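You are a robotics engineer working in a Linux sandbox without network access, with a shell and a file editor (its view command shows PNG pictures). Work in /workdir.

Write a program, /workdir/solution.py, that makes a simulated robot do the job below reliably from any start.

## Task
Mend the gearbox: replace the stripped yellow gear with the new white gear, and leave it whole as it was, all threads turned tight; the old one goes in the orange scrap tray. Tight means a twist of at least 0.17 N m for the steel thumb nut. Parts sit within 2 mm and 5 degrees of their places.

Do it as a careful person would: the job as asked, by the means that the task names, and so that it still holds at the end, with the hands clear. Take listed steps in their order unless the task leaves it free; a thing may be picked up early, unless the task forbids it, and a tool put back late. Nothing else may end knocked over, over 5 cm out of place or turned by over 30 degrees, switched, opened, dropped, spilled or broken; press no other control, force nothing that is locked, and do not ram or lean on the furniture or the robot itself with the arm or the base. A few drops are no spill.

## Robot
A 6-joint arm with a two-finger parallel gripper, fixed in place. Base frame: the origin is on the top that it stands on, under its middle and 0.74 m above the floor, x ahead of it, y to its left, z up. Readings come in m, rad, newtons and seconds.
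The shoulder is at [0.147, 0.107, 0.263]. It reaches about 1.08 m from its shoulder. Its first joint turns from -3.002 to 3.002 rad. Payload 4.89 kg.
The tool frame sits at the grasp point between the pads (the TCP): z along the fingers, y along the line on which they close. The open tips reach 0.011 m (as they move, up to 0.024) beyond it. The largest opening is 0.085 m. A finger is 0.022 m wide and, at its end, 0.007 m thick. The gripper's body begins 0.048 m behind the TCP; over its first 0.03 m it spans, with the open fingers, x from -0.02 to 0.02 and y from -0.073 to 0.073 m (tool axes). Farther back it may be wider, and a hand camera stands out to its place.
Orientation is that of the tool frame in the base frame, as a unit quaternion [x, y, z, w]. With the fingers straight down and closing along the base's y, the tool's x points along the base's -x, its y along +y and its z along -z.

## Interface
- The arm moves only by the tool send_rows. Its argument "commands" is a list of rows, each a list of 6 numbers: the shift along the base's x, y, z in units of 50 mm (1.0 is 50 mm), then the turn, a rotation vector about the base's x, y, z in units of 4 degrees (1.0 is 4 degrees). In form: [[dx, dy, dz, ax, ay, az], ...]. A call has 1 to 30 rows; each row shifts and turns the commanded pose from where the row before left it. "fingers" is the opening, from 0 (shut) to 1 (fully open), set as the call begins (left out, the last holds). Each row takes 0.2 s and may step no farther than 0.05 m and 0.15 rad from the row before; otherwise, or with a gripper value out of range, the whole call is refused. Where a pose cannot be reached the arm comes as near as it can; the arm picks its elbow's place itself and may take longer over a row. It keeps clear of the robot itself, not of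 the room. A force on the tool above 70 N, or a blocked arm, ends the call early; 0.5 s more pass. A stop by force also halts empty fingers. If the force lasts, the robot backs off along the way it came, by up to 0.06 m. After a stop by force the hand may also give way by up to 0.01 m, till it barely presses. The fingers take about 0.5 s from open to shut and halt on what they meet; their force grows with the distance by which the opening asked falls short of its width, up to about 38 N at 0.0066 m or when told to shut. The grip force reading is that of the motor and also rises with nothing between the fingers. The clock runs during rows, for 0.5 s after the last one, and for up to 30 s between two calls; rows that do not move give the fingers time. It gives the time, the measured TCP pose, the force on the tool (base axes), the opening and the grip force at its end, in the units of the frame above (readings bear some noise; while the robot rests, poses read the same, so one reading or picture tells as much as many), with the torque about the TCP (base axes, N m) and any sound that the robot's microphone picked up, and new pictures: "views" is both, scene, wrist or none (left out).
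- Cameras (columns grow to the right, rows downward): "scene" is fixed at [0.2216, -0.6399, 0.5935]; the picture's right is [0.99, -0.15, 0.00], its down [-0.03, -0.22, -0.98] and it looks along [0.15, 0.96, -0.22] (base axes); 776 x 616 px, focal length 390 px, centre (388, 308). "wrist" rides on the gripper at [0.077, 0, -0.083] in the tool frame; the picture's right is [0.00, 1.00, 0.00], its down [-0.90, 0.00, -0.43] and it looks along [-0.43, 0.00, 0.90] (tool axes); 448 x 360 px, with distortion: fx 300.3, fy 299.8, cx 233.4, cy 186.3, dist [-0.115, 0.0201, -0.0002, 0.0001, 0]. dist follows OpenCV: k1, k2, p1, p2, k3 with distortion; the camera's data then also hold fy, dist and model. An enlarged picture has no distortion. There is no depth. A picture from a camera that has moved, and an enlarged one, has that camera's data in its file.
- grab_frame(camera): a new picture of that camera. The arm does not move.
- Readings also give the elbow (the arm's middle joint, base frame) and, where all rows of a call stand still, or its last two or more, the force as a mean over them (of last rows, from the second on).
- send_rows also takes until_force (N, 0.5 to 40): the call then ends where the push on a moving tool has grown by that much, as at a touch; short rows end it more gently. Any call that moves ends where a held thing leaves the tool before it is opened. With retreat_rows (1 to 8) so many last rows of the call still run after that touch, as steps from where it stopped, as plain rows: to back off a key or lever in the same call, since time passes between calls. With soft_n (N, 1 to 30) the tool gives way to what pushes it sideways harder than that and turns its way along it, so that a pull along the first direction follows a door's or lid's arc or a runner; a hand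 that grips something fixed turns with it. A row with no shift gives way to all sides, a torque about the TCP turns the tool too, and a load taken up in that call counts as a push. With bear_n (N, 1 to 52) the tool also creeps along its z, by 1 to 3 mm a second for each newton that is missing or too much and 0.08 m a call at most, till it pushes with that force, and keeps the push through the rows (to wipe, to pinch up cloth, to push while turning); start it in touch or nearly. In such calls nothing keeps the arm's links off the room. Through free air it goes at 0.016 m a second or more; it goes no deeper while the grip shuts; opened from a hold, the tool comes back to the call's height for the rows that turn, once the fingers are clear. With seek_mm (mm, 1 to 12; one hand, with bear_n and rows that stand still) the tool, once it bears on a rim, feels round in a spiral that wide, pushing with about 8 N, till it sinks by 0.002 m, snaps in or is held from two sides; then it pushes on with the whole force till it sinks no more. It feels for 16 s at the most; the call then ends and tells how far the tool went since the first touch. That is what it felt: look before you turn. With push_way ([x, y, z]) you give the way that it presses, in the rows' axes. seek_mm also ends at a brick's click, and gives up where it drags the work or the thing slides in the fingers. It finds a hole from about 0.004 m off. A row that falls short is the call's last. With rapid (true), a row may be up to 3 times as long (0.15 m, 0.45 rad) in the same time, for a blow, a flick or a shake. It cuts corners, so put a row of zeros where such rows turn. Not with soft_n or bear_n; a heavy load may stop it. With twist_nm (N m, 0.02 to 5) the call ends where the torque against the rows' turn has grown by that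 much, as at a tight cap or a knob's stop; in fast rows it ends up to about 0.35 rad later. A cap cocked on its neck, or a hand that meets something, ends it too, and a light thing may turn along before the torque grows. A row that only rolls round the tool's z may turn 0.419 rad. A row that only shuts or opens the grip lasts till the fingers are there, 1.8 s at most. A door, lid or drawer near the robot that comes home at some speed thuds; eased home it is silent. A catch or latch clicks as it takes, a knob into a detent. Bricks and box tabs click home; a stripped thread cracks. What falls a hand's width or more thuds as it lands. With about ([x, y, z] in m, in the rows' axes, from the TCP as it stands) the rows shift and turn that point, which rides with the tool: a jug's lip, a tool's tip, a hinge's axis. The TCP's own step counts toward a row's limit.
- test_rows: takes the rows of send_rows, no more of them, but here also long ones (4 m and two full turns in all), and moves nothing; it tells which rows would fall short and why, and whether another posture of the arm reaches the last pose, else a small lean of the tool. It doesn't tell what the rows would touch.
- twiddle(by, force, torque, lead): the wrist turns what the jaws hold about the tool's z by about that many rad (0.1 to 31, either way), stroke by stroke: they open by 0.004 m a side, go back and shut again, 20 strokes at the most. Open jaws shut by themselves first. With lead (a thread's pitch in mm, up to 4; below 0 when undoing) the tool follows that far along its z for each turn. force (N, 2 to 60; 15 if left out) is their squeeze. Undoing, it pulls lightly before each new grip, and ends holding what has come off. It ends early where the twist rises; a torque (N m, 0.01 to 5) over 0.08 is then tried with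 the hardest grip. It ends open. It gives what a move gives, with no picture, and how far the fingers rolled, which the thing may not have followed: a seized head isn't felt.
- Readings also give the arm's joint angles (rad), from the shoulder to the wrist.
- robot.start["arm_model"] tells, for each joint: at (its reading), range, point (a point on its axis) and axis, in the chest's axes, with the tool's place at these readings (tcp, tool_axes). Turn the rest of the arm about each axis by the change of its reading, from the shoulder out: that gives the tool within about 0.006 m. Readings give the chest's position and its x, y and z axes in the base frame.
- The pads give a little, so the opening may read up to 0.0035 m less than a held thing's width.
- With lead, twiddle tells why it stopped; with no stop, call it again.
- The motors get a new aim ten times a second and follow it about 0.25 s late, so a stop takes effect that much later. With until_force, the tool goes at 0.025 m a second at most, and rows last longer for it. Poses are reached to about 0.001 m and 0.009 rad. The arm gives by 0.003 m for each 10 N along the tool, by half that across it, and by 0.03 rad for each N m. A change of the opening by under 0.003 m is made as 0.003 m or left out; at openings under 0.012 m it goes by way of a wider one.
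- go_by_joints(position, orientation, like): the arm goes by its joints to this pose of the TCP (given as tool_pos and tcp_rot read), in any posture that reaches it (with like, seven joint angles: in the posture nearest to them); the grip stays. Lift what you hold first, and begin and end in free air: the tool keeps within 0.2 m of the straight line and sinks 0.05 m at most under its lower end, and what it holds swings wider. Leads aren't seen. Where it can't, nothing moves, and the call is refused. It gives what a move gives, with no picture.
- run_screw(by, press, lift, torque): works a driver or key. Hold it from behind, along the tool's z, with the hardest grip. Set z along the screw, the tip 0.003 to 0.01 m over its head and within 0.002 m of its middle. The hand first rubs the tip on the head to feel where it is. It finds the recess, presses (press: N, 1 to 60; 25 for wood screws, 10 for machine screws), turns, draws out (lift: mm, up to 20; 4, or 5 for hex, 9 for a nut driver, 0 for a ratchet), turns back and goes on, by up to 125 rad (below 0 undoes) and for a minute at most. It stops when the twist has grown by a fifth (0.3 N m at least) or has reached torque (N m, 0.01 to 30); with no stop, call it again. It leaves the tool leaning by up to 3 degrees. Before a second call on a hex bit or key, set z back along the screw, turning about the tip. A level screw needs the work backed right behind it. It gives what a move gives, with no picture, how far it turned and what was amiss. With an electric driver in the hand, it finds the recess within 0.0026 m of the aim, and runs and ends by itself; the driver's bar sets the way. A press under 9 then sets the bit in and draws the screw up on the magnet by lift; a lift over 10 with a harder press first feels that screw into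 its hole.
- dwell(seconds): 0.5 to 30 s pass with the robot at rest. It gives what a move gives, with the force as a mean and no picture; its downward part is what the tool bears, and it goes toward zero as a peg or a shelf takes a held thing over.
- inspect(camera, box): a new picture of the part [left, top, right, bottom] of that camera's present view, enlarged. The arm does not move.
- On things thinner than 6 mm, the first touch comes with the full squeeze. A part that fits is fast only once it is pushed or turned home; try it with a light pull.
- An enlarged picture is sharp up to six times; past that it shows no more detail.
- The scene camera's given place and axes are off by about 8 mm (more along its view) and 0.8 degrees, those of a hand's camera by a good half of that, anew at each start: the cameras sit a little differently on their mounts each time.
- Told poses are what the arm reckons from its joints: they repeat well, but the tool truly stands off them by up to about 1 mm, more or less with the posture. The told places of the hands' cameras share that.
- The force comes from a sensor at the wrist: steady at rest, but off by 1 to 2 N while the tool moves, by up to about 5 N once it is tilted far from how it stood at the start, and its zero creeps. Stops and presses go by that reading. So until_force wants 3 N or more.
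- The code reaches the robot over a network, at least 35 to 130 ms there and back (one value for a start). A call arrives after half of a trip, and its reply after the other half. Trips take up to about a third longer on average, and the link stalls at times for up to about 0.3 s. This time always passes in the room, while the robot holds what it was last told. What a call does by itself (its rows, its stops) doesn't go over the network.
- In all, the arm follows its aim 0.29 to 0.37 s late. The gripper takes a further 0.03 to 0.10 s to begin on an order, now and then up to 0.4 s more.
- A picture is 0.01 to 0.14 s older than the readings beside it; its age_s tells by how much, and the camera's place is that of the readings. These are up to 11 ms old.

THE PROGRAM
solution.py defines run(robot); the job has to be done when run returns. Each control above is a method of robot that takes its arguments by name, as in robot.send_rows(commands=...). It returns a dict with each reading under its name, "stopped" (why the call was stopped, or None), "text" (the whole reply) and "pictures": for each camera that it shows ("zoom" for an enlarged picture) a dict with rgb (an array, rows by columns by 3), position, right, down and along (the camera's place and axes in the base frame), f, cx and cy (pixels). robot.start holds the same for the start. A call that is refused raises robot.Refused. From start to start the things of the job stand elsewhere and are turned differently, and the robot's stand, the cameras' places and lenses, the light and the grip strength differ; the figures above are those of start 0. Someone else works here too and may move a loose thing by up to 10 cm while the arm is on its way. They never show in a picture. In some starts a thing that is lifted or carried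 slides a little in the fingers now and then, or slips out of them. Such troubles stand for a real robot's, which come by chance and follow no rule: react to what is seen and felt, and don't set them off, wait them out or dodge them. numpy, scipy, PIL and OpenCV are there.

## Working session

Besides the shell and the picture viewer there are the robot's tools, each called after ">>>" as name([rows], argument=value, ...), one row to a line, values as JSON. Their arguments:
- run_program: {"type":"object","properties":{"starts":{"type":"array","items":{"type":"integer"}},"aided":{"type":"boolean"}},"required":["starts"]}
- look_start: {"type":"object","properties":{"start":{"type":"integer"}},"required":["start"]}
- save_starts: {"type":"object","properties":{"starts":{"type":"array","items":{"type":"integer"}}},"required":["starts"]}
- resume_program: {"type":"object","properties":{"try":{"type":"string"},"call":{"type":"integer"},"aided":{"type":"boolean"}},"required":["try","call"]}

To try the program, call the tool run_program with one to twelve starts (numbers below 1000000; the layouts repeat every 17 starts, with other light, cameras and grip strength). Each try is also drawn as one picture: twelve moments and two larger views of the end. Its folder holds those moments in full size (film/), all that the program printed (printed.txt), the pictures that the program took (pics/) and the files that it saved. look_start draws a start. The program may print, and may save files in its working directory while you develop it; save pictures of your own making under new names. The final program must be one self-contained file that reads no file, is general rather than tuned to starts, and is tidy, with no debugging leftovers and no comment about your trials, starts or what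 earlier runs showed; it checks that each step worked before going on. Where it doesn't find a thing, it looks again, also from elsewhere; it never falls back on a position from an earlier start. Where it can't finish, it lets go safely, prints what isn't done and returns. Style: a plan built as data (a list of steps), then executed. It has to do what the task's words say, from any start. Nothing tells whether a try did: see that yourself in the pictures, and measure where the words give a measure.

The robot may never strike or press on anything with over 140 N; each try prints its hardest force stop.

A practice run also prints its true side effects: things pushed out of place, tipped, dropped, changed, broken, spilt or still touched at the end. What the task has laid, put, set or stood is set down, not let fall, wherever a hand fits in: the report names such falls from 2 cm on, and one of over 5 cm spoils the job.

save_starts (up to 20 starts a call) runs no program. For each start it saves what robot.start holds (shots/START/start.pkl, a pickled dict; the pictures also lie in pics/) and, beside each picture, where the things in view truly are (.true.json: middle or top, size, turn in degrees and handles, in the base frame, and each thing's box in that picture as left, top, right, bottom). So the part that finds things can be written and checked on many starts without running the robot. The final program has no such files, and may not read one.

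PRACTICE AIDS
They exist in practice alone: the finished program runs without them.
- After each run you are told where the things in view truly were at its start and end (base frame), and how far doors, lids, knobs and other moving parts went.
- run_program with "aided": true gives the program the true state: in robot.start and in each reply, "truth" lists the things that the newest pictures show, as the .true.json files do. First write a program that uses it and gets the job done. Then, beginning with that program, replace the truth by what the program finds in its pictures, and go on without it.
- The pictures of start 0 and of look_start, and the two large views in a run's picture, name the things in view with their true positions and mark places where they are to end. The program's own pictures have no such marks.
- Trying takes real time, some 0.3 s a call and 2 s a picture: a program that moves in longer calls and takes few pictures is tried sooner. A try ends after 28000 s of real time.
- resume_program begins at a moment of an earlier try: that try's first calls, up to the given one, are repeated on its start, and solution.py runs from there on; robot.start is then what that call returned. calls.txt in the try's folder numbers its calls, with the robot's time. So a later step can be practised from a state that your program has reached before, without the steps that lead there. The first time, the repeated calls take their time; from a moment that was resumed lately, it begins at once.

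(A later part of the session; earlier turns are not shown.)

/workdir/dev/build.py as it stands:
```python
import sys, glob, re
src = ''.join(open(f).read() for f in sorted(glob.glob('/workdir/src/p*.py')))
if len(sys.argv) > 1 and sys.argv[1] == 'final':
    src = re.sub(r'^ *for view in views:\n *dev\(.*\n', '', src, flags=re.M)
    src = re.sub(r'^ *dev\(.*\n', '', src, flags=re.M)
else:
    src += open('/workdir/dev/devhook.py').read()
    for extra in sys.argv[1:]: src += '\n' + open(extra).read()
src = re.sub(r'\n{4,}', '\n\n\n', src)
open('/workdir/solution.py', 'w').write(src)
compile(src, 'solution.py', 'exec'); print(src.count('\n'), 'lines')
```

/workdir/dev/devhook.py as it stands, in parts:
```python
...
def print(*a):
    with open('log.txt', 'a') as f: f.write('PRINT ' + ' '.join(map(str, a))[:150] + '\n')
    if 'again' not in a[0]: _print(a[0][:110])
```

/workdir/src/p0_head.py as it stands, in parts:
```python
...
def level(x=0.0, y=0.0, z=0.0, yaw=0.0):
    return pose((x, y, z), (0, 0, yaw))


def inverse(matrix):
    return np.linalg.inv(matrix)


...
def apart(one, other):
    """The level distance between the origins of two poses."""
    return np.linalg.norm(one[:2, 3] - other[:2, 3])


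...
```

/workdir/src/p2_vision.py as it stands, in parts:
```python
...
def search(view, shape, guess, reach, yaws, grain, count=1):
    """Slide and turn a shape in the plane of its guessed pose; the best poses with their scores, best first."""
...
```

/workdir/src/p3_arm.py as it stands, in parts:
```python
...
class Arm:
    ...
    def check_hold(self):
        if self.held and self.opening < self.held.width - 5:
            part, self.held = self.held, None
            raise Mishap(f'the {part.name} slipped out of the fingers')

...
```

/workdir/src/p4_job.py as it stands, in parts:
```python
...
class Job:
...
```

```bash
cd /workdir && cat > dev/x_inject.py <<'E'
_follow, _slide = Arm.follow, Job.slide_on
_st = {'drops': {}}
_init = Job.__init__
def init(self, robot):
    _init(self, robot); _st['job'] = self
    _st['rng'] = np.random.default_rng(int(abs(robot.start['tool_pos'][0]) * 1e4) + int(np.asarray(robot.start['pictures']['wrist']['rgb']).sum()))
def follow(self, poses, **options):
    rng, job = _st['rng'], _st['job']
    if self.held and not options and apart(poses[-1], self.aim) > 40 and _st['drops'].get(self.held.name, 0) < 1 and rng.random() < P_DROP:
        local = np.array([(inverse(job.housing) @ p)[:2, 3] for p in poses[:-1]])
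        zone = np.flatnonzero((np.abs(local) < (112, 58)).all(1))
        k = int(rng.choice(zone)) if len(zone) and rng.random() < P_ZONE else int(rng.integers(0, len(poses) - 1)); part = self.held
        _st['drops'][part.name] = 1
        if k: _follow(self, poses[:k])
        with open('log.txt', 'a') as f: f.write('INJECT drop %s at %s\n' % (part.name, local[k].round()))
        self.held = None
        _follow(self, poses[k:k + 3], fingers=(part.width + 4) / 85)
        _follow(self, [self.aim] * 3, fingers=0)
        self.held = part; self.check_hold(); return False
    return _follow(self, poses, **options)
def slide_on(self, part, tool):
    rng = _st['rng']
    if rng.random() < P_OFF:
        a = rng.random() * 6.283; d = 0.7 + 0.8 * rng.random(); tool = level(d * np.cos(a), d * np.sin(a)) @ tool
        with open('log.txt', 'a') as f: f.write('INJECT offset %.1f %.1f\n' % (d * np.cos(a), d * np.sin(a)))
    return _slide(self, part, tool)
Arm.follow, Job.slide_on, Job.__init__ = follow, slide_on, init
P_DROP, P_ZONE, P_OFF = 0.22, 0.75, 0.25
E
cat > dev/story.py <<'E'
import sys,glob,re
pat=sys.argv[1]; W=int(sys.argv[2]) if len(sys.argv)>2 else 200
for f in sorted(glob.glob(f'/workdir/runs/{pat}*/log.txt')):
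    txt=open(f).read(); print('==',f.split('/')[-2][9:],'MENDED' if 'is mended' in txt else 'FAILED')
    for blk in re.split(r'\n *[\d.]+ step ',txt)[1:]:
        name=blk.split('\n')[0]; ev=[]
        for l in blk.split('\n'):
            if 'INJECT' in l: ev.append('D' if 'drop' in l else 'o')
            elif ' study ' in l:
                m=re.search(r'#(\d+) s=(\S+) .* tilt (\S+) guess',l); ev.append('S%s:%s/%d'%(m.group(1),m.group(2)[1:],float(m.group(3))))
            elif ' grip [' in l:
                m=re.search(r'grip \[(.*)\] opening (\d+) room (\S+)',l); h=[float(x) for x in m.group(1).split()]
                if h[1] or float(m.group(3))<3: ev.append('g(%d,%s)'%(h[1]*57.3,m.group(3)))
            elif re.search(r' push [1-4]',l): ev.append('w')
            elif 'PRINT' in l and 'mended' not in l:
                for k,w in (('slipped','slip'),('straight first','str'),('had no room','DRAG'),('met some','MET'),('missed','MISS'),('does not lie','NOTLIE'),('could not reach','REACH'),('would touch','BACK'),('was stopped','STOP'),('did not go on','NOGO'),('not seated','NOTSEAT')):
                    if k in l: ev.append(w); break
                else: ev.append('<'+l[6:60]+'>')
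        s=re.sub(r'D slip','D',' '.join(ev))
        if s not in ('','D','o','o w','o w w'): print('  ',re.sub(r' the| thumb| gear','',name)[:16],':',s[:W])
E
python dev/build.py dev/x_inject.py
```

```text
1537 lines
```

>>> run_program(starts=[231,248,220,221,222,223,224,225], aided=true)

```text
start 231: the program ran to its end; ended at 387 s after 306 calls; force stops 0; side effects: none; picture: runs/023_start231/film.png
truly, at the start (base frame, m): new white gear middle [0.082, -0.68, 0.017], turned 102.0 degrees; black gear middle [0.095, -0.514, 0.059], turned -90.0 degrees; aluminium gear middle [0.095, -0.484, 0.068], turned -90.0 degrees; steel output gear middle [0.095, -0.514, 0.082], turned -90.0 degrees; blue gear cover middle [0.095, -0.495, 0.082], turned -90.0 degrees; red output disc middle [0.095, -0.514, 0.092], turned -90.0 degrees; steel thumb nut middle [0.095, -0.435, 0.093], turned -90.0 degrees; steel thumb nut middle [0.095, -0.555, 0.093], turned -90.0 degrees; stripped yellow gear middle [0.095, -0.484, 0.05], turned -90.0 degrees; gear scrap top [0.165, -0.255, 0.012], turned -90.0 degrees
truly, at the end (base frame, m): new white gear middle [0.082, -0.68, 0.017], turned 102.0 degrees; black gear middle [0.095, -0.514, 0.059], turned -90.0 degrees; aluminium gear middle [0.095, -0.484, 0.068], turned -90.0 degrees; steel output gear middle [0.095, -0.514, 0.082], turned -90.0 degrees; blue gear cover middle [0.095, -0.495, 0.082], turned -90.0 degrees; steel thumb nut middle [0.095, -0.435, 0.093], turned -90.0 degrees; steel thumb nut middle [0.095, -0.555, 0.093], turned -90.0 degrees; stripped yellow gear middle [0.095, -0.484, 0.05], turned -90.0 degrees; gear scrap top [0.165, -0.255, 0.012], turned -90.0 degrees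; orange scrap tray middle [0.165, -0.255, 0.021], turned -90.0 degrees; gearbox housing middle [0.095, -0.495, 0.053], turned -90.0 degrees; green work board middle [0.075, -0.495, 0.009], turned -90.0 degrees; gearbox leaflet middle [0.366, -0.435, 0.133], turned -85.0 degrees
Gave up: the red disc is not to be seen. Not done: take the red disc off; take the second thumb nut off; take

start 248: the program ran to its end; ended at 1532 s after 831 calls; force stops 0; side effects: none; picture: runs/023_start248/film.png
truly, at the start (base frame, m): new white gear middle [0.082, -0.68, 0.017], turned 102.0 degrees; black gear middle [0.095, -0.514, 0.059], turned -90.0 degrees; aluminium gear middle [0.095, -0.484, 0.068], turned -90.0 degrees; steel output gear middle [0.095, -0.514, 0.082], turned -90.0 degrees; blue gear cover middle [0.095, -0.495, 0.082], turned -90.0 degrees; red output disc middle [0.095, -0.514, 0.092], turned -90.0 degrees; steel thumb nut middle [0.095, -0.435, 0.093], turned -90.0 degrees; steel thumb nut middle [0.095, -0.555, 0.093], turned -90.0 degrees; stripped yellow gear middle [0.095, -0.484, 0.05], turned -90.0 degrees; gear scrap top [0.165, -0.255, 0.012], turned -90.0 degrees
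truly, at the end (base frame, m): new white gear middle [0.082, -0.68, 0.017], turned 102.0 degrees; black gear middle [0.095, -0.514, 0.059], turned -90.0 degrees; aluminium gear middle [0.095, -0.484, 0.068], turned -90.0 degrees; steel output gear middle [0.095, -0.514, 0.082], turned -90.0 degrees; blue gear cover middle [0.095, -0.495, 0.082], turned -90.0 degrees; red output disc middle [0.163, -0.695, 0.013], turned -90.0 degrees; steel thumb nut middle [-0.036, -0.552, 0.02], turned -70.0 degrees; steel thumb nut middle [0.164, -0.755, 0.015], turned -171.0 degrees; stripped yellow gear middle [0.095, -0.484, 0.05], turned -90.0 degrees; gear scrap top [0.165, -0.255, 0.012], turned -90.0 degrees; gearbox housing middle [0.095, -0.495, 0.053], turned -90.0 degrees; green work board middle [0.075, -0.495, 0.009], turned -90.0 degrees; gearbox leaflet middle [0.366, -0.435, 0.133], turned -85.0 degrees; orange scrap tray middle [0.165, -0.255, 0.021], turned -90.0 degrees
Gave up: it kept going wrong. Not done: take the first thumb nut off; take the blue cover off; take the steel

start 220: the program ran to its end; ended at 2461 s after 1128 calls; force stops 0; side effects: none; picture: runs/023_start220/film.png
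truly, at the start (base frame, m): new white gear middle [0.721, 0.069, 0.017], turned 139.0 degrees; black gear middle [0.564, 0.095, 0.059], turned 0.0 degrees; aluminium gear middle [0.534, 0.095, 0.068], turned 0.0 degrees; steel output gear middle [0.564, 0.095, 0.082], turned 0.0 degrees; blue gear cover middle [0.545, 0.095, 0.082], turned 0.0 degrees; red output disc middle [0.564, 0.095, 0.092], turned 0.0 degrees; steel thumb nut middle [0.485, 0.095, 0.093], turned 0.0 degrees; steel thumb nut middle [0.605, 0.095, 0.093], turned 0.0 degrees; stripped yellow gear middle [0.534, 0.095, 0.05], turned 0.0 degrees; gear scrap top [0.305, 0.165, 0.012], turned 0.0 degrees; gearbox housing middle [0.545, 0.095, 0.053], turned 0.0 degrees; green work board middle [0.545, 0.075, 0.009], turned 0.0 degrees; gearbox leaflet middle [0.532, 0.392, 0.133], turned 6.0 degrees; orange scrap tray middle [0.305, 0.165, 0.021], turned 0.0 degrees
truly, at the end (base frame, m): new white gear middle [0.531, 0.099, 0.05], turned 144.0 degrees; black gear middle [0.561, 0.099, 0.059], turned -132.0 degrees; aluminium gear middle [0.531, 0.099, 0.068], turned -24.0 degrees; steel output gear middle [0.561, 0.099, 0.082], turned 81.0 degrees; blue gear cover middle [0.542, 0.099, 0.082], turned 1.0 degrees; red output disc middle [0.561, 0.099, 0.092], turned 1.0 degrees; steel thumb nut middle [0.482, 0.098, 0.093], turned 27.0 degrees; steel thumb nut middle [0.602, 0.099, 0.093], turned -104.0 degrees; stripped yellow gear middle [0.305, 0.165, 0.021], turned -45.0 degrees; gear scrap top [0.305, 0.165, 0.012], turned 0.0 degrees; gearbox housing middle [0.542, 0.099, 0.053], turned 0.0 degrees; green work board middle [0.545, 0.075, 0.009], turned 0.0 degrees; gearbox leaflet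 middle [0.532, 0.392, 0.133], turned 6.0 degrees; orange scrap tray middle [0.305, 0.165, 0.021], turned 0.0 degrees
The gearbox is mended.

start 221: the program ran to its end; ended at 2109 s after 781 calls; force stops 0; side effects: none; picture: runs/023_start221/film.png
truly, at the start (base frame, m): new white gear middle [0.695, 0.044, 0.017], turned 160.0 degrees; black gear middle [0.564, 0.095, 0.059], turned 0.0 degrees; aluminium gear middle [0.534, 0.095, 0.068], turned 0.0 degrees; steel output gear middle [0.564, 0.095, 0.082], turned 0.0 degrees; blue gear cover middle [0.545, 0.095, 0.082], turned 0.0 degrees; red output disc middle [0.564, 0.095, 0.092], turned 0.0 degrees; steel thumb nut middle [0.485, 0.095, 0.093], turned 0.0 degrees; steel thumb nut middle [0.605, 0.095, 0.093], turned 0.0 degrees; stripped yellow gear middle [0.534, 0.095, 0.05], turned 0.0 degrees; gear scrap top [0.305, 0.165, 0.012], turned 0.0 degrees; gearbox housing middle [0.545, 0.095, 0.053], turned 0.0 degrees; green work board middle [0.545, 0.075, 0.009], turned 0.0 degrees; orange scrap tray middle [0.305, 0.165, 0.021], turned 0.0 degrees; gearbox leaflet middle [0.536, 0.359, 0.133], turned 0.0 degrees
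truly, at the end (base frame, m): new white gear middle [0.532, 0.096, 0.05], turned 157.0 degrees; black gear middle [0.562, 0.096, 0.059], turned 0.0 degrees; aluminium gear middle [0.532, 0.096, 0.068], turned -1.0 degrees; steel output gear middle [0.561, 0.096, 0.082], turned -72.0 degrees; blue gear cover middle [0.542, 0.096, 0.082], turned -1.0 degrees; red output disc middle [0.561, 0.096, 0.092], turned 0.0 degrees; steel thumb nut middle [0.483, 0.097, 0.093], turned -85.0 degrees; steel thumb nut middle [0.603, 0.096, 0.093], turned 73.0 degrees; stripped yellow gear middle [0.305, 0.165, 0.021], turned 0.0 degrees; gear scrap top [0.305, 0.165, 0.012], turned 0.0 degrees; gearbox housing middle [0.543, 0.096, 0.053], turned -1.0 degrees; green work board middle [0.545, 0.075, 0.009], turned 0.0 degrees; gearbox leaflet middle [0.536, 0.359, 0.133], turned 0.0 degrees; orange scrap tray middle [0.305, 0.165, 0.021], turned 0.0 degrees
The gearbox is mended.

start 222: the program ran to its end; ended at 2082 s after 829 calls; force stops 0; side effects: gear nut0 on the floor; picture: runs/023_start222/film.png
truly, at the start (base frame, m): new white gear middle [0.842, 0.092, 0.017], turned -145.0 degrees; black gear middle [0.564, 0.095, 0.059], turned 0.0 degrees; aluminium gear middle [0.534, 0.095, 0.068], turned 0.0 degrees; steel output gear middle [0.564, 0.095, 0.082], turned 0.0 degrees; blue gear cover middle [0.545, 0.095, 0.082], turned 0.0 degrees; red output disc middle [0.564, 0.095, 0.092], turned 0.0 degrees; steel thumb nut middle [0.485, 0.095, 0.093], turned 0.0 degrees; steel thumb nut middle [0.605, 0.095, 0.093], turned 0.0 degrees; stripped yellow gear middle [0.534, 0.095, 0.05], turned 0.0 degrees; gear scrap top [0.305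, 0.165, 0.012], turned 0.0 degrees; gearbox leaflet middle [0.494, 0.389, 0.133], turned -4.0 degrees; teal t-shirt middle [0.071, 0.305, 0.039], its own corners (two of the hem, then the upper outer ends) [[0.152, 0.3, 0.006], [0.076, 0.282, 0.005], [0.055, 0.403, 0.005], [0.132, 0.232, 0.007]], the middle of its top edge [-0.021, 0.358, 0.006], 17% lying open; white basket middle [0.08, 0.315, 0.04], turned 90.0 degrees; orange scrap tray middle [0.305, 0.165, 0.021], turned 0.0 degrees
truly, at the end (base frame, m): new white gear middle [0.533, 0.095, 0.05], turned -127.0 degrees; black gear middle [0.563, 0.095, 0.059], turned -46.0 degrees; aluminium gear middle [0.533, 0.095, 0.068], turned 0.0 degrees; steel output gear middle [0.563, 0.095, 0.082], turned 1.0 degrees; blue gear cover middle [0.544, 0.095, 0.082], turned 0.0 degrees; red output disc middle [0.735, 0.095, 0.013], turned 0.0 degrees; steel thumb nut middle [0.655, -0.035, 0.015], turned -83.0 degrees; stripped yellow gear middle [0.305, 0.165, 0.021], turned 0.0 degrees; gear scrap top [0.305, 0.165, 0.012], turned 0.0 degrees; gearbox housing middle [0.544, 0.095, 0.053], turned 0.0 degrees; green work board middle [0.545, 0.075, 0.009], turned 0.0 degrees; orange scrap tray middle [0.305, 0.165, 0.021], turned 0.0 degrees; gearbox leaflet middle [0.494, 0.389, 0.133], turned -4.0 degrees
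Gave up: the first thumb nut is not to be seen. Not done: put the first thumb nut on; put the second thumb nut

start 223: the program ran to its end; ended at 2027 s after 840 calls; force stops 0; side effects: none; picture: runs/023_start223/film.png
truly, at the start (base frame, m): new white gear middle [0.695, 0.059, 0.017], turned -111.0 degrees; black gear middle [0.564, 0.095, 0.059], turned 0.0 degrees; aluminium gear middle [0.534, 0.095, 0.068], turned 0.0 degrees; steel output gear middle [0.564, 0.095, 0.082], turned 0.0 degrees; blue gear cover middle [0.545, 0.095, 0.082], turned 0.0 degrees; red output disc middle [0.564, 0.095, 0.092], turned 0.0 degrees; steel thumb nut middle [0.485, 0.095, 0.093], turned 0.0 degrees; steel thumb nut middle [0.605, 0.095, 0.093], turned 0.0 degrees; stripped yellow gear middle [0.534, 0.095, 0.05], turned 0.0 degrees; gear scrap top [0.305, 0.165, 0.012], turned 0.0 degrees; gearbox leaflet middle [0.446, 0.371, 0.133], turned -3.0 degrees; orange scrap tray middle [0.305, 0.165, 0.021], turned 0.0 degrees; gearbox housing middle [0.545, 0.095, 0.053], turned 0.0 degrees; green work board middle [0.545, 0.075, 0.009], turned 0.0 degrees
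truly, at the end (base frame, m): new white gear middle [0.532, 0.094, 0.05], turned -111.0 degrees; black gear middle [0.562, 0.094, 0.059], turned 41.0 degrees; aluminium gear middle [0.532, 0.094, 0.068], turned 2.0 degrees; steel output gear middle [0.562, 0.095, 0.082], turned 1.0 degrees; blue gear cover middle [0.543, 0.095, 0.082], turned 1.0 degrees; red output disc middle [0.562, 0.094, 0.092], turned 1.0 degrees; steel thumb nut middle [0.483, 0.093, 0.093], turned 95.0 degrees; steel thumb nut middle [0.603, 0.095, 0.093], turned 164.0 degrees; stripped yellow gear middle [0.305, 0.164, 0.021], turned -139.0 degrees; gear scrap top [0.305, 0.165, 0.012], turned 0.0 degrees; gearbox housing middle [0.543, 0.094, 0.053], turned 1.0 degrees; green work board middle [0.545, 0.075, 0.009], turned 0.0 degrees; gearbox leaflet middle [0.446, 0.371, 0.133], turned -3.0 degrees; orange scrap tray middle [0.305, 0.165, 0.021], turned 0.0 degrees
The gearbox is mended.

start 224: the program ran to its end; ended at 1441 s after 664 calls; force stops 0; side effects: gear worn was dropped, not set down; picture: runs/023_start224/film.png
truly, at the start (base frame, m): new white gear middle [0.84, 0.1, 0.017], turned 24.0 degrees; black gear middle [0.564, 0.095, 0.059], turned 0.0 degrees; aluminium gear middle [0.534, 0.095, 0.068], turned 0.0 degrees; steel output gear middle [0.564, 0.095, 0.082], turned 0.0 degrees; blue gear cover middle [0.545, 0.095, 0.082], turned 0.0 degrees; red output disc middle [0.564, 0.095, 0.092], turned 0.0 degrees; steel thumb nut middle [0.485, 0.095, 0.093], turned 0.0 degrees; steel thumb nut middle [0.605, 0.095, 0.093], turned 0.0 degrees; stripped yellow gear middle [0.534, 0.095, 0.05], turned 0.0 degrees; gear scrap top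 [0.305, 0.165, 0.012], turned 0.0 degrees
truly, at the end (base frame, m): new white gear middle [0.534, 0.095, 0.05], turned 27.0 degrees; black gear middle [0.563, 0.095, 0.059], turned 1.0 degrees; aluminium gear middle [0.533, 0.095, 0.068], turned 2.0 degrees; steel output gear middle [0.563, 0.095, 0.082], turned -62.0 degrees; blue gear cover middle [0.53, 0.03, 0.012], turned -2.0 degrees; red output disc middle [0.735, 0.095, 0.013], turned 0.0 degrees; steel thumb nut middle [0.416, 0.026, 0.015], turned -82.0 degrees; steel thumb nut middle [0.655, -0.036, 0.015], turned -66.0 degrees; stripped yellow gear middle [0.317, 0.15, 0.021], turned 0.0 degrees; gear scrap top [0.305, 0.165, 0.012], turned 0.0 degrees; gearbox housing middle [0.545, 0.095, 0.053], turned 0.0 degrees; green work board middle [0.545, 0.075, 0.009], turned 0.0 degrees; orange scrap tray middle [0.305, 0.165, 0.021], turned 0.0 degrees; gearbox leaflet middle [0.509, 0.409, 0.133], turned 3.0 degrees
Gave up: it kept going wrong. Not done: put the blue cover on; put the first thumb nut on; put the second thum

start 225: the program ran to its end; ended at 1928 s after 726 calls; force stops 0; side effects: gear worn was dropped, not set down; picture: runs/023_start225/film.png
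truly, at the start (base frame, m): new white gear middle [0.864, 0.122, 0.015], turned 55.0 degrees; black gear middle [0.564, 0.095, 0.059], turned 0.0 degrees; aluminium gear middle [0.534, 0.095, 0.068], turned 0.0 degrees; steel output gear middle [0.564, 0.095, 0.082], turned 0.0 degrees; blue gear cover middle [0.545, 0.095, 0.082], turned 0.0 degrees; red output disc middle [0.564, 0.095, 0.092], turned 0.0 degrees; steel thumb nut middle [0.485, 0.095, 0.093], turned 0.0 degrees; steel thumb nut middle [0.605, 0.095, 0.093], turned 0.0 degrees; stripped yellow gear middle [0.534, 0.095, 0.05], turned 0.0 degrees; gear scrap top [0.305, 0.165, 0.012], turned 0.0 degrees; gearbox housing middle [0.545, 0.095, 0.053], turned 0.0 degrees; green work board middle [0.545, 0.075, 0.009], turned 0.0 degrees
truly, at the end (base frame, m): new white gear middle [0.532, 0.095, 0.05], turned 38.0 degrees; black gear middle [0.562, 0.095, 0.059], turned 0.0 degrees; aluminium gear middle [0.532, 0.095, 0.068], turned 1.0 degrees; steel output gear middle [0.562, 0.095, 0.082], turned -1.0 degrees; blue gear cover middle [0.544, 0.095, 0.082], turned 0.0 degrees; red output disc middle [0.562, 0.094, 0.092], turned -1.0 degrees; steel thumb nut middle [0.483, 0.095, 0.093], turned 73.0 degrees; steel thumb nut middle [0.603, 0.094, 0.093], turned -98.0 degrees; stripped yellow gear middle [0.307, 0.163, 0.021], turned 1.0 degrees; gear scrap top [0.305, 0.165, 0.012], turned 0.0 degrees; gearbox housing middle [0.543, 0.095, 0.053], turned 0.0 degrees; green work board middle [0.545, 0.075, 0.009], turned 0.0 degrees; gearbox leaflet middle [0.62, 0.347, 0.133], turned 0.0 degrees; orange scrap tray middle [0.305, 0.165, 0.021], turned 0.0 degrees
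The gearbox is mended.
```

```bash
cd /workdir; python dev/story.py 023 300; grep -c "INJECT drop" runs/023*/log.txt | cut -d: -f2 | xargs
```

```text
== 220 MENDED
   take first nut o : slip S39:.97/43 g(12,4.7) slip S55:.85/50 g(24,5.4) slip S71:.58/90 g(60,2.8) str
   take aluminium o : D S99:.82/15
   take black off : D S120:.60/146 g(131,4.3) str
   put yellow in sc : D S147:.61/135 S163:.65/135 g(119,5.0) str
   put white on : D S193:.94/11 o w
   put steel on : slip D S228:.87/13
   put blue cover o : w
   put first nut on : D S256:.89/0
== 221 MENDED
   take second nut  : D S33:.05/15 S34:.83/0
   take first nut o : D S59:.74/179 g(155,3.1) str S76:.37/90 S77:.09/111 S78:.18/91 S79:.23/53 S80:.04/94 S81:.00/148 S82:.55/90 g(60,8.0) str
   put steel on : D S135:.60/14
== 222 FAILED
   take black off : D S54:.01/13 S55:0.00/92 S56:.00/178 S57:.00/179 S58:.65/146 g(119,8.0) str
   put white on : D S89:.00/101 S90:.35/58 S91:.90/10
   put blue cover o : o w w w
   put first nut on : D S134:.08/57 S135:.00/155 S136:.03/86 S137:.00/118 S138:.08/47 S139:.00/74 S140:.00/1 S141:0.00/130 S154:.00/15 S155:.00/96 S156:.00/94 S157:.00/103 S158:.00/25 S159:.00/137 S160:.00/81 S161:.00/12 <Gave up: the first thumb nut is not to be seen. Not do>
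== 223 MENDED
   take second nut  : D S33:.11/78 S34:.76/179 g(167,2.0) str S51:.60/89 g(60,8.0) str
   put yellow in sc : D S95:.65/128 S111:.60/128 g(119,8.0) str
== 224 FAILED
   put steel on : D S88:.61/14
   put blue cover o : D g(0,-4.1) DRAG g(0,-4.6) DRAG g(0,-4.1) DRAG g(0,-3.9) DRAG g(0,-2.2) DRAG g(0,-2.3) DRAG g(0,-2.2) DRAG g(0,-2.3) DRAG g(0,-2.6) DRAG <Gave up: it kept going wrong. Not done: put the blue c>
== 225 MENDED
   find white : S16:.00/126 S17:.00/8 S18:0.00/124 S19:.00/172 S20:.89/15
   put first nut on : D S105:.81/144 g(143,3.9) str S122:.29/119 S123:.68/90 g(60,7.5) str
== 231 FAILED
   take red disc of : D S27:.00/51 S28:.00/81 S29:.00/87 S30:.00/1 S31:.00/89 S32:.00/34 S33:.00/87 S46:.00/74 S47:.00/77 S48:.00/20 S49:.00/89 S50:.00/56 S51:.00/13 <Gave up: the red disc is not to be seen. Not done: tak>
== 248 FAILED
   take first nut o : D S39:.00/155 S40:.00/15 S41:.19/154 S42:.43/49 g(-24,6.9) MISS S58:.00/68 S59:.56/96 g(96,3.2) MISS S75:.00/130 S76:.00/87 S77:.00/50 S78:.00/94 S79:.70/79 g(48,8.0) MISS S95:.16/147 S96:.51/82 g(48,8.0) MISS S112:.17/96 S113:.63/83 g(72,8.0) MISS S129:.00/150 S130:.00/100 S131:.68/97 g(-84,6.1) MI
6 3 3 4 5 4 1 1
```

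```bash
cd /workdir && ls && ls dev && wc -l src/*.py && ls tries 2>/dev/null | tail -20
```

```text
dev
pics
runs
shots
solution.py
src
src_017
src_018
src_019
start0
v
base.py
build.py
cases.py
common.py
devhook.py
fake.py
fix1.pkl
fix15.pkl
fix27.pkl
fix4.pkl
fix5.pkl
fix7.pkl
geo1.py
geo2.py
geo3.py
geo4.py
geo5.py
geo6.py
geo7.py
mont.py
mount006.pkl
mount008_1.pkl
mount008_15.pkl
mount008_27.pkl
mount008_4.pkl
mount008_5.pkl
mount008_7.pkl
show.py
story.py
stud1.py
stud2.py
sub.py
t1.py
t2.py
t3.py
t4.py
t5.py
t6.py
vis0.py
x_drops.py
x_inject.py
x_reach.py
x_short.py
x_torque.py
   75 src/p0_head.py
  136 src/p1_shapes.py
  380 src/p2_vision.py
  215 src/p3_arm.py
  655 src/p4_job.py
 1461 total
```

```bash
cd /workdir && cat src/p0_head.py src/p1_shapes.py
```

```text
"""Mend the gearbox: strip it down, swap the yellow gear for the white one, build it up again.

Lengths are in millimetres and angles in radians; a pose is a 4 x 4 matrix in the base frame.
"""
from collections import namedtuple
from contextlib import suppress
from copy import copy
from dataclasses import dataclass
from itertools import product
from operator import itemgetter

import cv2
import numpy as np
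from scipy.optimize import least_squares
from scipy.spatial.transform import Rotation

UP = np.array([0.0, 0.0, 1.0])


# ---------------------------------------------------------------- poses

def pose(place=(0, 0, 0), turn=(0, 0, 0)):
    """The pose with this origin and this rotation vector."""
    matrix = np.eye(4)
    matrix[:3, :3] = Rotation.from_rotvec(turn).as_matrix()
    matrix[:3, 3] = place
    return matrix


def level(x=0.0, y=0.0, z=0.0, yaw=0.0):
    return pose((x, y, z), (0, 0, yaw))


def inverse(matrix):
    return np.linalg.inv(matrix)


def mapped(matrix, points):
    return np.asarray(points, float) @ matrix[:3, :3].T + matrix[:3, 3]


def yaw_of(matrix):
    return np.arctan2(matrix[1, 0], matrix[0, 0])


def tilt_of(matrix):
    return np.arccos(np.clip(matrix[2, 2], -1, 1))


def wrapped(angle, period=2 * np.pi):
    return (angle + period / 2) % period - period / 2


def unit(vector):
    return vector / np.linalg.norm(vector)


def apart(one, other):
    """The level distance between the origins of two poses."""
    return np.linalg.norm(one[:2, 3] - other[:2, 3])


def lifted(matrix, rise):
    return level(z=rise) @ matrix


def flipped(matrix, height):
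    """The pose turned upside down about the point at this height in it."""
    return matrix @ pose((0, 0, 2 * height), (np.pi, 0, 0))


def turn_between(start, end):
    """The rotation vector, in the base's axes, that turns one pose into the other."""
    return Rotation.from_matrix(end[:3, :3] @ start[:3, :3].T).as_rotvec()


# ---------------------------------------------------------------- what things look like

# edges: rows of x, y, z and the heading of the edge's normal; period: the turn after which it looks the same
Shape = namedtuple('Shape', 'edges solids period')
UNDERSIDE = 5.0         # edges lower than this are on faces that look down
# an upright box, or the cylinder inside it
Solid = namedtuple('Solid', 'middle half round')


def block(x, y, low, high, half_x, half_y):
    return Solid(np.array([x, y, (low + high) / 2]), np.array([half_x, half_y, (high - low) / 2]), False)


def drum(x, low, high, radius):
    return block(x, 0, low, high, radius, radius)._replace(round=True)


def polar(radius, angle, z, heading, x=0.0, y=0.0):
    return np.column_stack(np.broadcast_arrays(x + radius * np.cos(angle), y + radius * np.sin(angle), z, heading))


def ring(z, radius, x=0.0, y=0.0, points=None):
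    angle = np.linspace(0, 2 * np.pi, points or int(12 + 5 * radius), endpoint=False)
    return polar(radius, angle, z, angle, x, y)


def oblong(z, half_x, half_y, gap=3.0, corner=3.0):
    along, across = (np.linspace(corner - half, half - corner, int(2 * half / gap)) for half in (half_x, half_y))
    sides = [(along, side * half_y, z, np.pi / 2) for side in (-1, 1)]
    sides += [(side * half_x, across, z, 0.0) for side in (-1, 1)]
    return np.vstack([np.column_stack(np.broadcast_arrays(*side)) for side in sides])


def teeth(z, count, tip, flanks):
    """Teeth round a wheel; each flank point is given by its radius, half the tooth's width there and its slant."""
    angle = (np.arange(count) + 0.375) * 2 * np.pi / count
    rows = [polar(tip, angle, z, angle)]
    for radius, half, slant in flanks:
        rows += [polar(radius, angle + side * half / radius, z, angle + side * slant) for side in (-1, 1)]
    return np.vstack(rows)


def radius_of(shape):
    return np.linalg.norm(shape.edges[:, :2], axis=1).max()


def joined(pieces):
    """One shape, to be seen from above, out of pairs of an unturned pose and a shape."""
    edges = [shape.edges[shape.edges[:, 2] > UNDERSIDE] + np.append(place[:3, 3], 0) for place, shape in pieces]
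    solids = [solid._replace(middle=solid.middle + place[:3, 3]) for place, shape in pieces for solid in shape.solids]
    return Shape(np.vstack(edges), solids, 2 * np.pi)


@dataclass(eq=False)
class Part:
    name: str
    shape: Shape            # with all its fine edges, and its origin in the middle of its underside
    rough: Shape            # with the edges that show from afar
    tint: str
    width: float            # between the pads
    rim: float              # the top of the side that is gripped
    waist: float            # the middle of that side
    seat: np.ndarray        # its pose in the housing
    entry: float            # the top of the shaft or stud that it is slid on to
    sure: float             # the score from which it counts as seen
    threaded: bool = False

    def middle(self, place):
        return mapped(place, self.waist * UP)


def gear(name, tint, count, hub, x, z, entry, top=None):
    pitch = count / 2
    rings = [ring(0, 3.3, points=40)] + (top or [ring(18, 3.3, points=40)])
    wheel = [teeth(face, count, pitch + 1, [(pitch - 0.5, 0.92, 1.23), (pitch + 0.3, 0.65, 1.23)]) for face in (0, 8)]
    solids = [drum(0, 0, 8, pitch - 0.5)] + [drum(0, 0, height, radius) for height, radius in hub]
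    return Part(name, Shape(np.vstack(wheel + rings), solids, 2 * np.pi / count),
                Shape(np.vstack([ring(0, pitch), ring(8, pitch), *rings]), solids, 0),
                tint, count - 1, 8, 4, level(x, 0, z), entry, 0.5)


def thumb_nut(name, x):
    rings = [ring(14, 3.35, points=50), ring(0, 3.6, points=25), ring(0, 6.7, points=25)]
    knurl = [teeth(face, 28, 12.35, [(12.0, 0.6, 0.9)]) for face in (4, 14)]
    solids = [drum(0, 4, 14, 12), drum(0, 0, 14, 6.7)]
    return Part(name, Shape(np.vstack(knurl + rings), solids, 2 * np.pi / 28),
                Shape(np.vstack([ring(4, 12), ring(14, 12), *rings]), solids, 0),
                'grey', 23.6, 14, 9, level(x, 0, 86), 97, 0.68, True)


def output_disc():
    plain = Shape(np.vstack([ring(face, radius) for face in (0, 9) for radius in (16.8, 5.1)]), [drum(0, 0, 9, 17)], 0)
    holes = [ring(face, 1.0, x, y, 8) for face in (0, 9) for x, y, _, _ in ring(face, 12, points=8)]
    return Part('red disc', Shape(np.vstack([plain.edges, *holes]), plain.solids, np.pi / 4), plain,
                'red', 34, 9, 4.5, level(19, 0, 87), 95, 0.68)


def gear_cover():
    holes = [ring(face, radius, x) for face in (0, 8) for x, radius in ((-60, 3.45), (-11, 3.45), (19, 7.3), (60, 3.45))]
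    sides = [oblong(face, 74, 15, 2, 1) for face in (0, 8)]
    shape = Shape(np.vstack(sides + holes), [block(0, 0, 0, 8, 74, 15)], 2 * np.pi)
    return Part('blue cover', shape, shape, 'blue', 30, 8, 4, level(0, 0, 78), 97, 0.65)


def bare_housing():
    screws = [ring(16.3, 2.0, x, y, 30) for x in (-86, 86) for y in (-31, 31)]
    screws += [ring(39.6, 2.35, -41, y, 30) for y in (-12, 12)]
    edges = [oblong(14.7, 95.7, 41.7, 4), oblong(38.7, 75.5, 30.4, 4), *screws]
    edges += [ring(top, radius, x, points=24) for (x, _, top), radius in zip(PINS, (2.0, 1.5, 1.5, 2.0))]
    solids = [block(0, 0, 8, 14.7, 95.7, 41.7), block(0, 0, 8, 38.7, 75.5, 30.4), drum(-41, 39, 49, 7)]
    solids += [drum(x, 39, top, 3) for x, _, top in PINS] + [drum(x, 39, 78, 6.5) for x in (-60, 60)]
    return Shape(np.vstack(edges), solids, 2 * np.pi)


YELLOW = gear('yellow gear', 'yellow', 48, [(18, 7.5)], -11, 41, 85)
WHITE = gear('white gear', 'grey', 48, [(18, 7.5)], -11, 41, 85)
BLACK = gear('black gear', 'grey', 46, [(18, 8.5)], 19, 50, 90)
ALUMINIUM = gear('aluminium gear', 'grey', 44, [(18, 10.5)], -11, 59, 85)
STEEL = gear('steel gear', 'grey', 40, [(18.5, 7), (27, 4.5)], 19, 68, 90, [ring(18.5, 6.9), ring(27, 3.55)])
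COVER = gear_cover()
FIRST_NUT, SECOND_NUT = thumb_nut('first thumb nut', -60), thumb_nut('second thumb nut', 60)
UPTURNED_BOSS = Shape(ring(18, 6.7), [], 0)       # all that tells a nut that lies upside down
DISC = output_disc()
STACK = [BLACK, ALUMINIUM, STEEL, COVER, FIRST_NUT, SECOND_NUT, DISC]     # above the stripped gear, from below

PINS = [(-60, 0, 97), (-11, 0, 85), (19, 0, 90), (60, 0, 97)]       # the tops of the studs and shafts
HOUSING = bare_housing()
GEARBOX = joined([(level(), HOUSING)] + [(part.seat, part.rough) for part in (COVER, FIRST_NUT, SECOND_NUT, DISC)]
                 + [(part.seat, Shape(np.zeros((0, 4)), part.shape.solids, 0))
                    for part in (YELLOW, BLACK, ALUMINIUM, STEEL)])
TRAY = Shape(np.vstack([oblong(34, 55, 50, 3, 12), oblong(34, 52, 47, 3, 12)]),
             [block(x, 0, 8, 34, 1.5, 50) for x in (-53.5, 53.5)] + [block(0, y, 8, 34, 55, 1.5) for y in (-48.5, 48.5)],
             np.pi)
BOARD_TOP, TRAY_FLOOR = 8.0, 12.0
```

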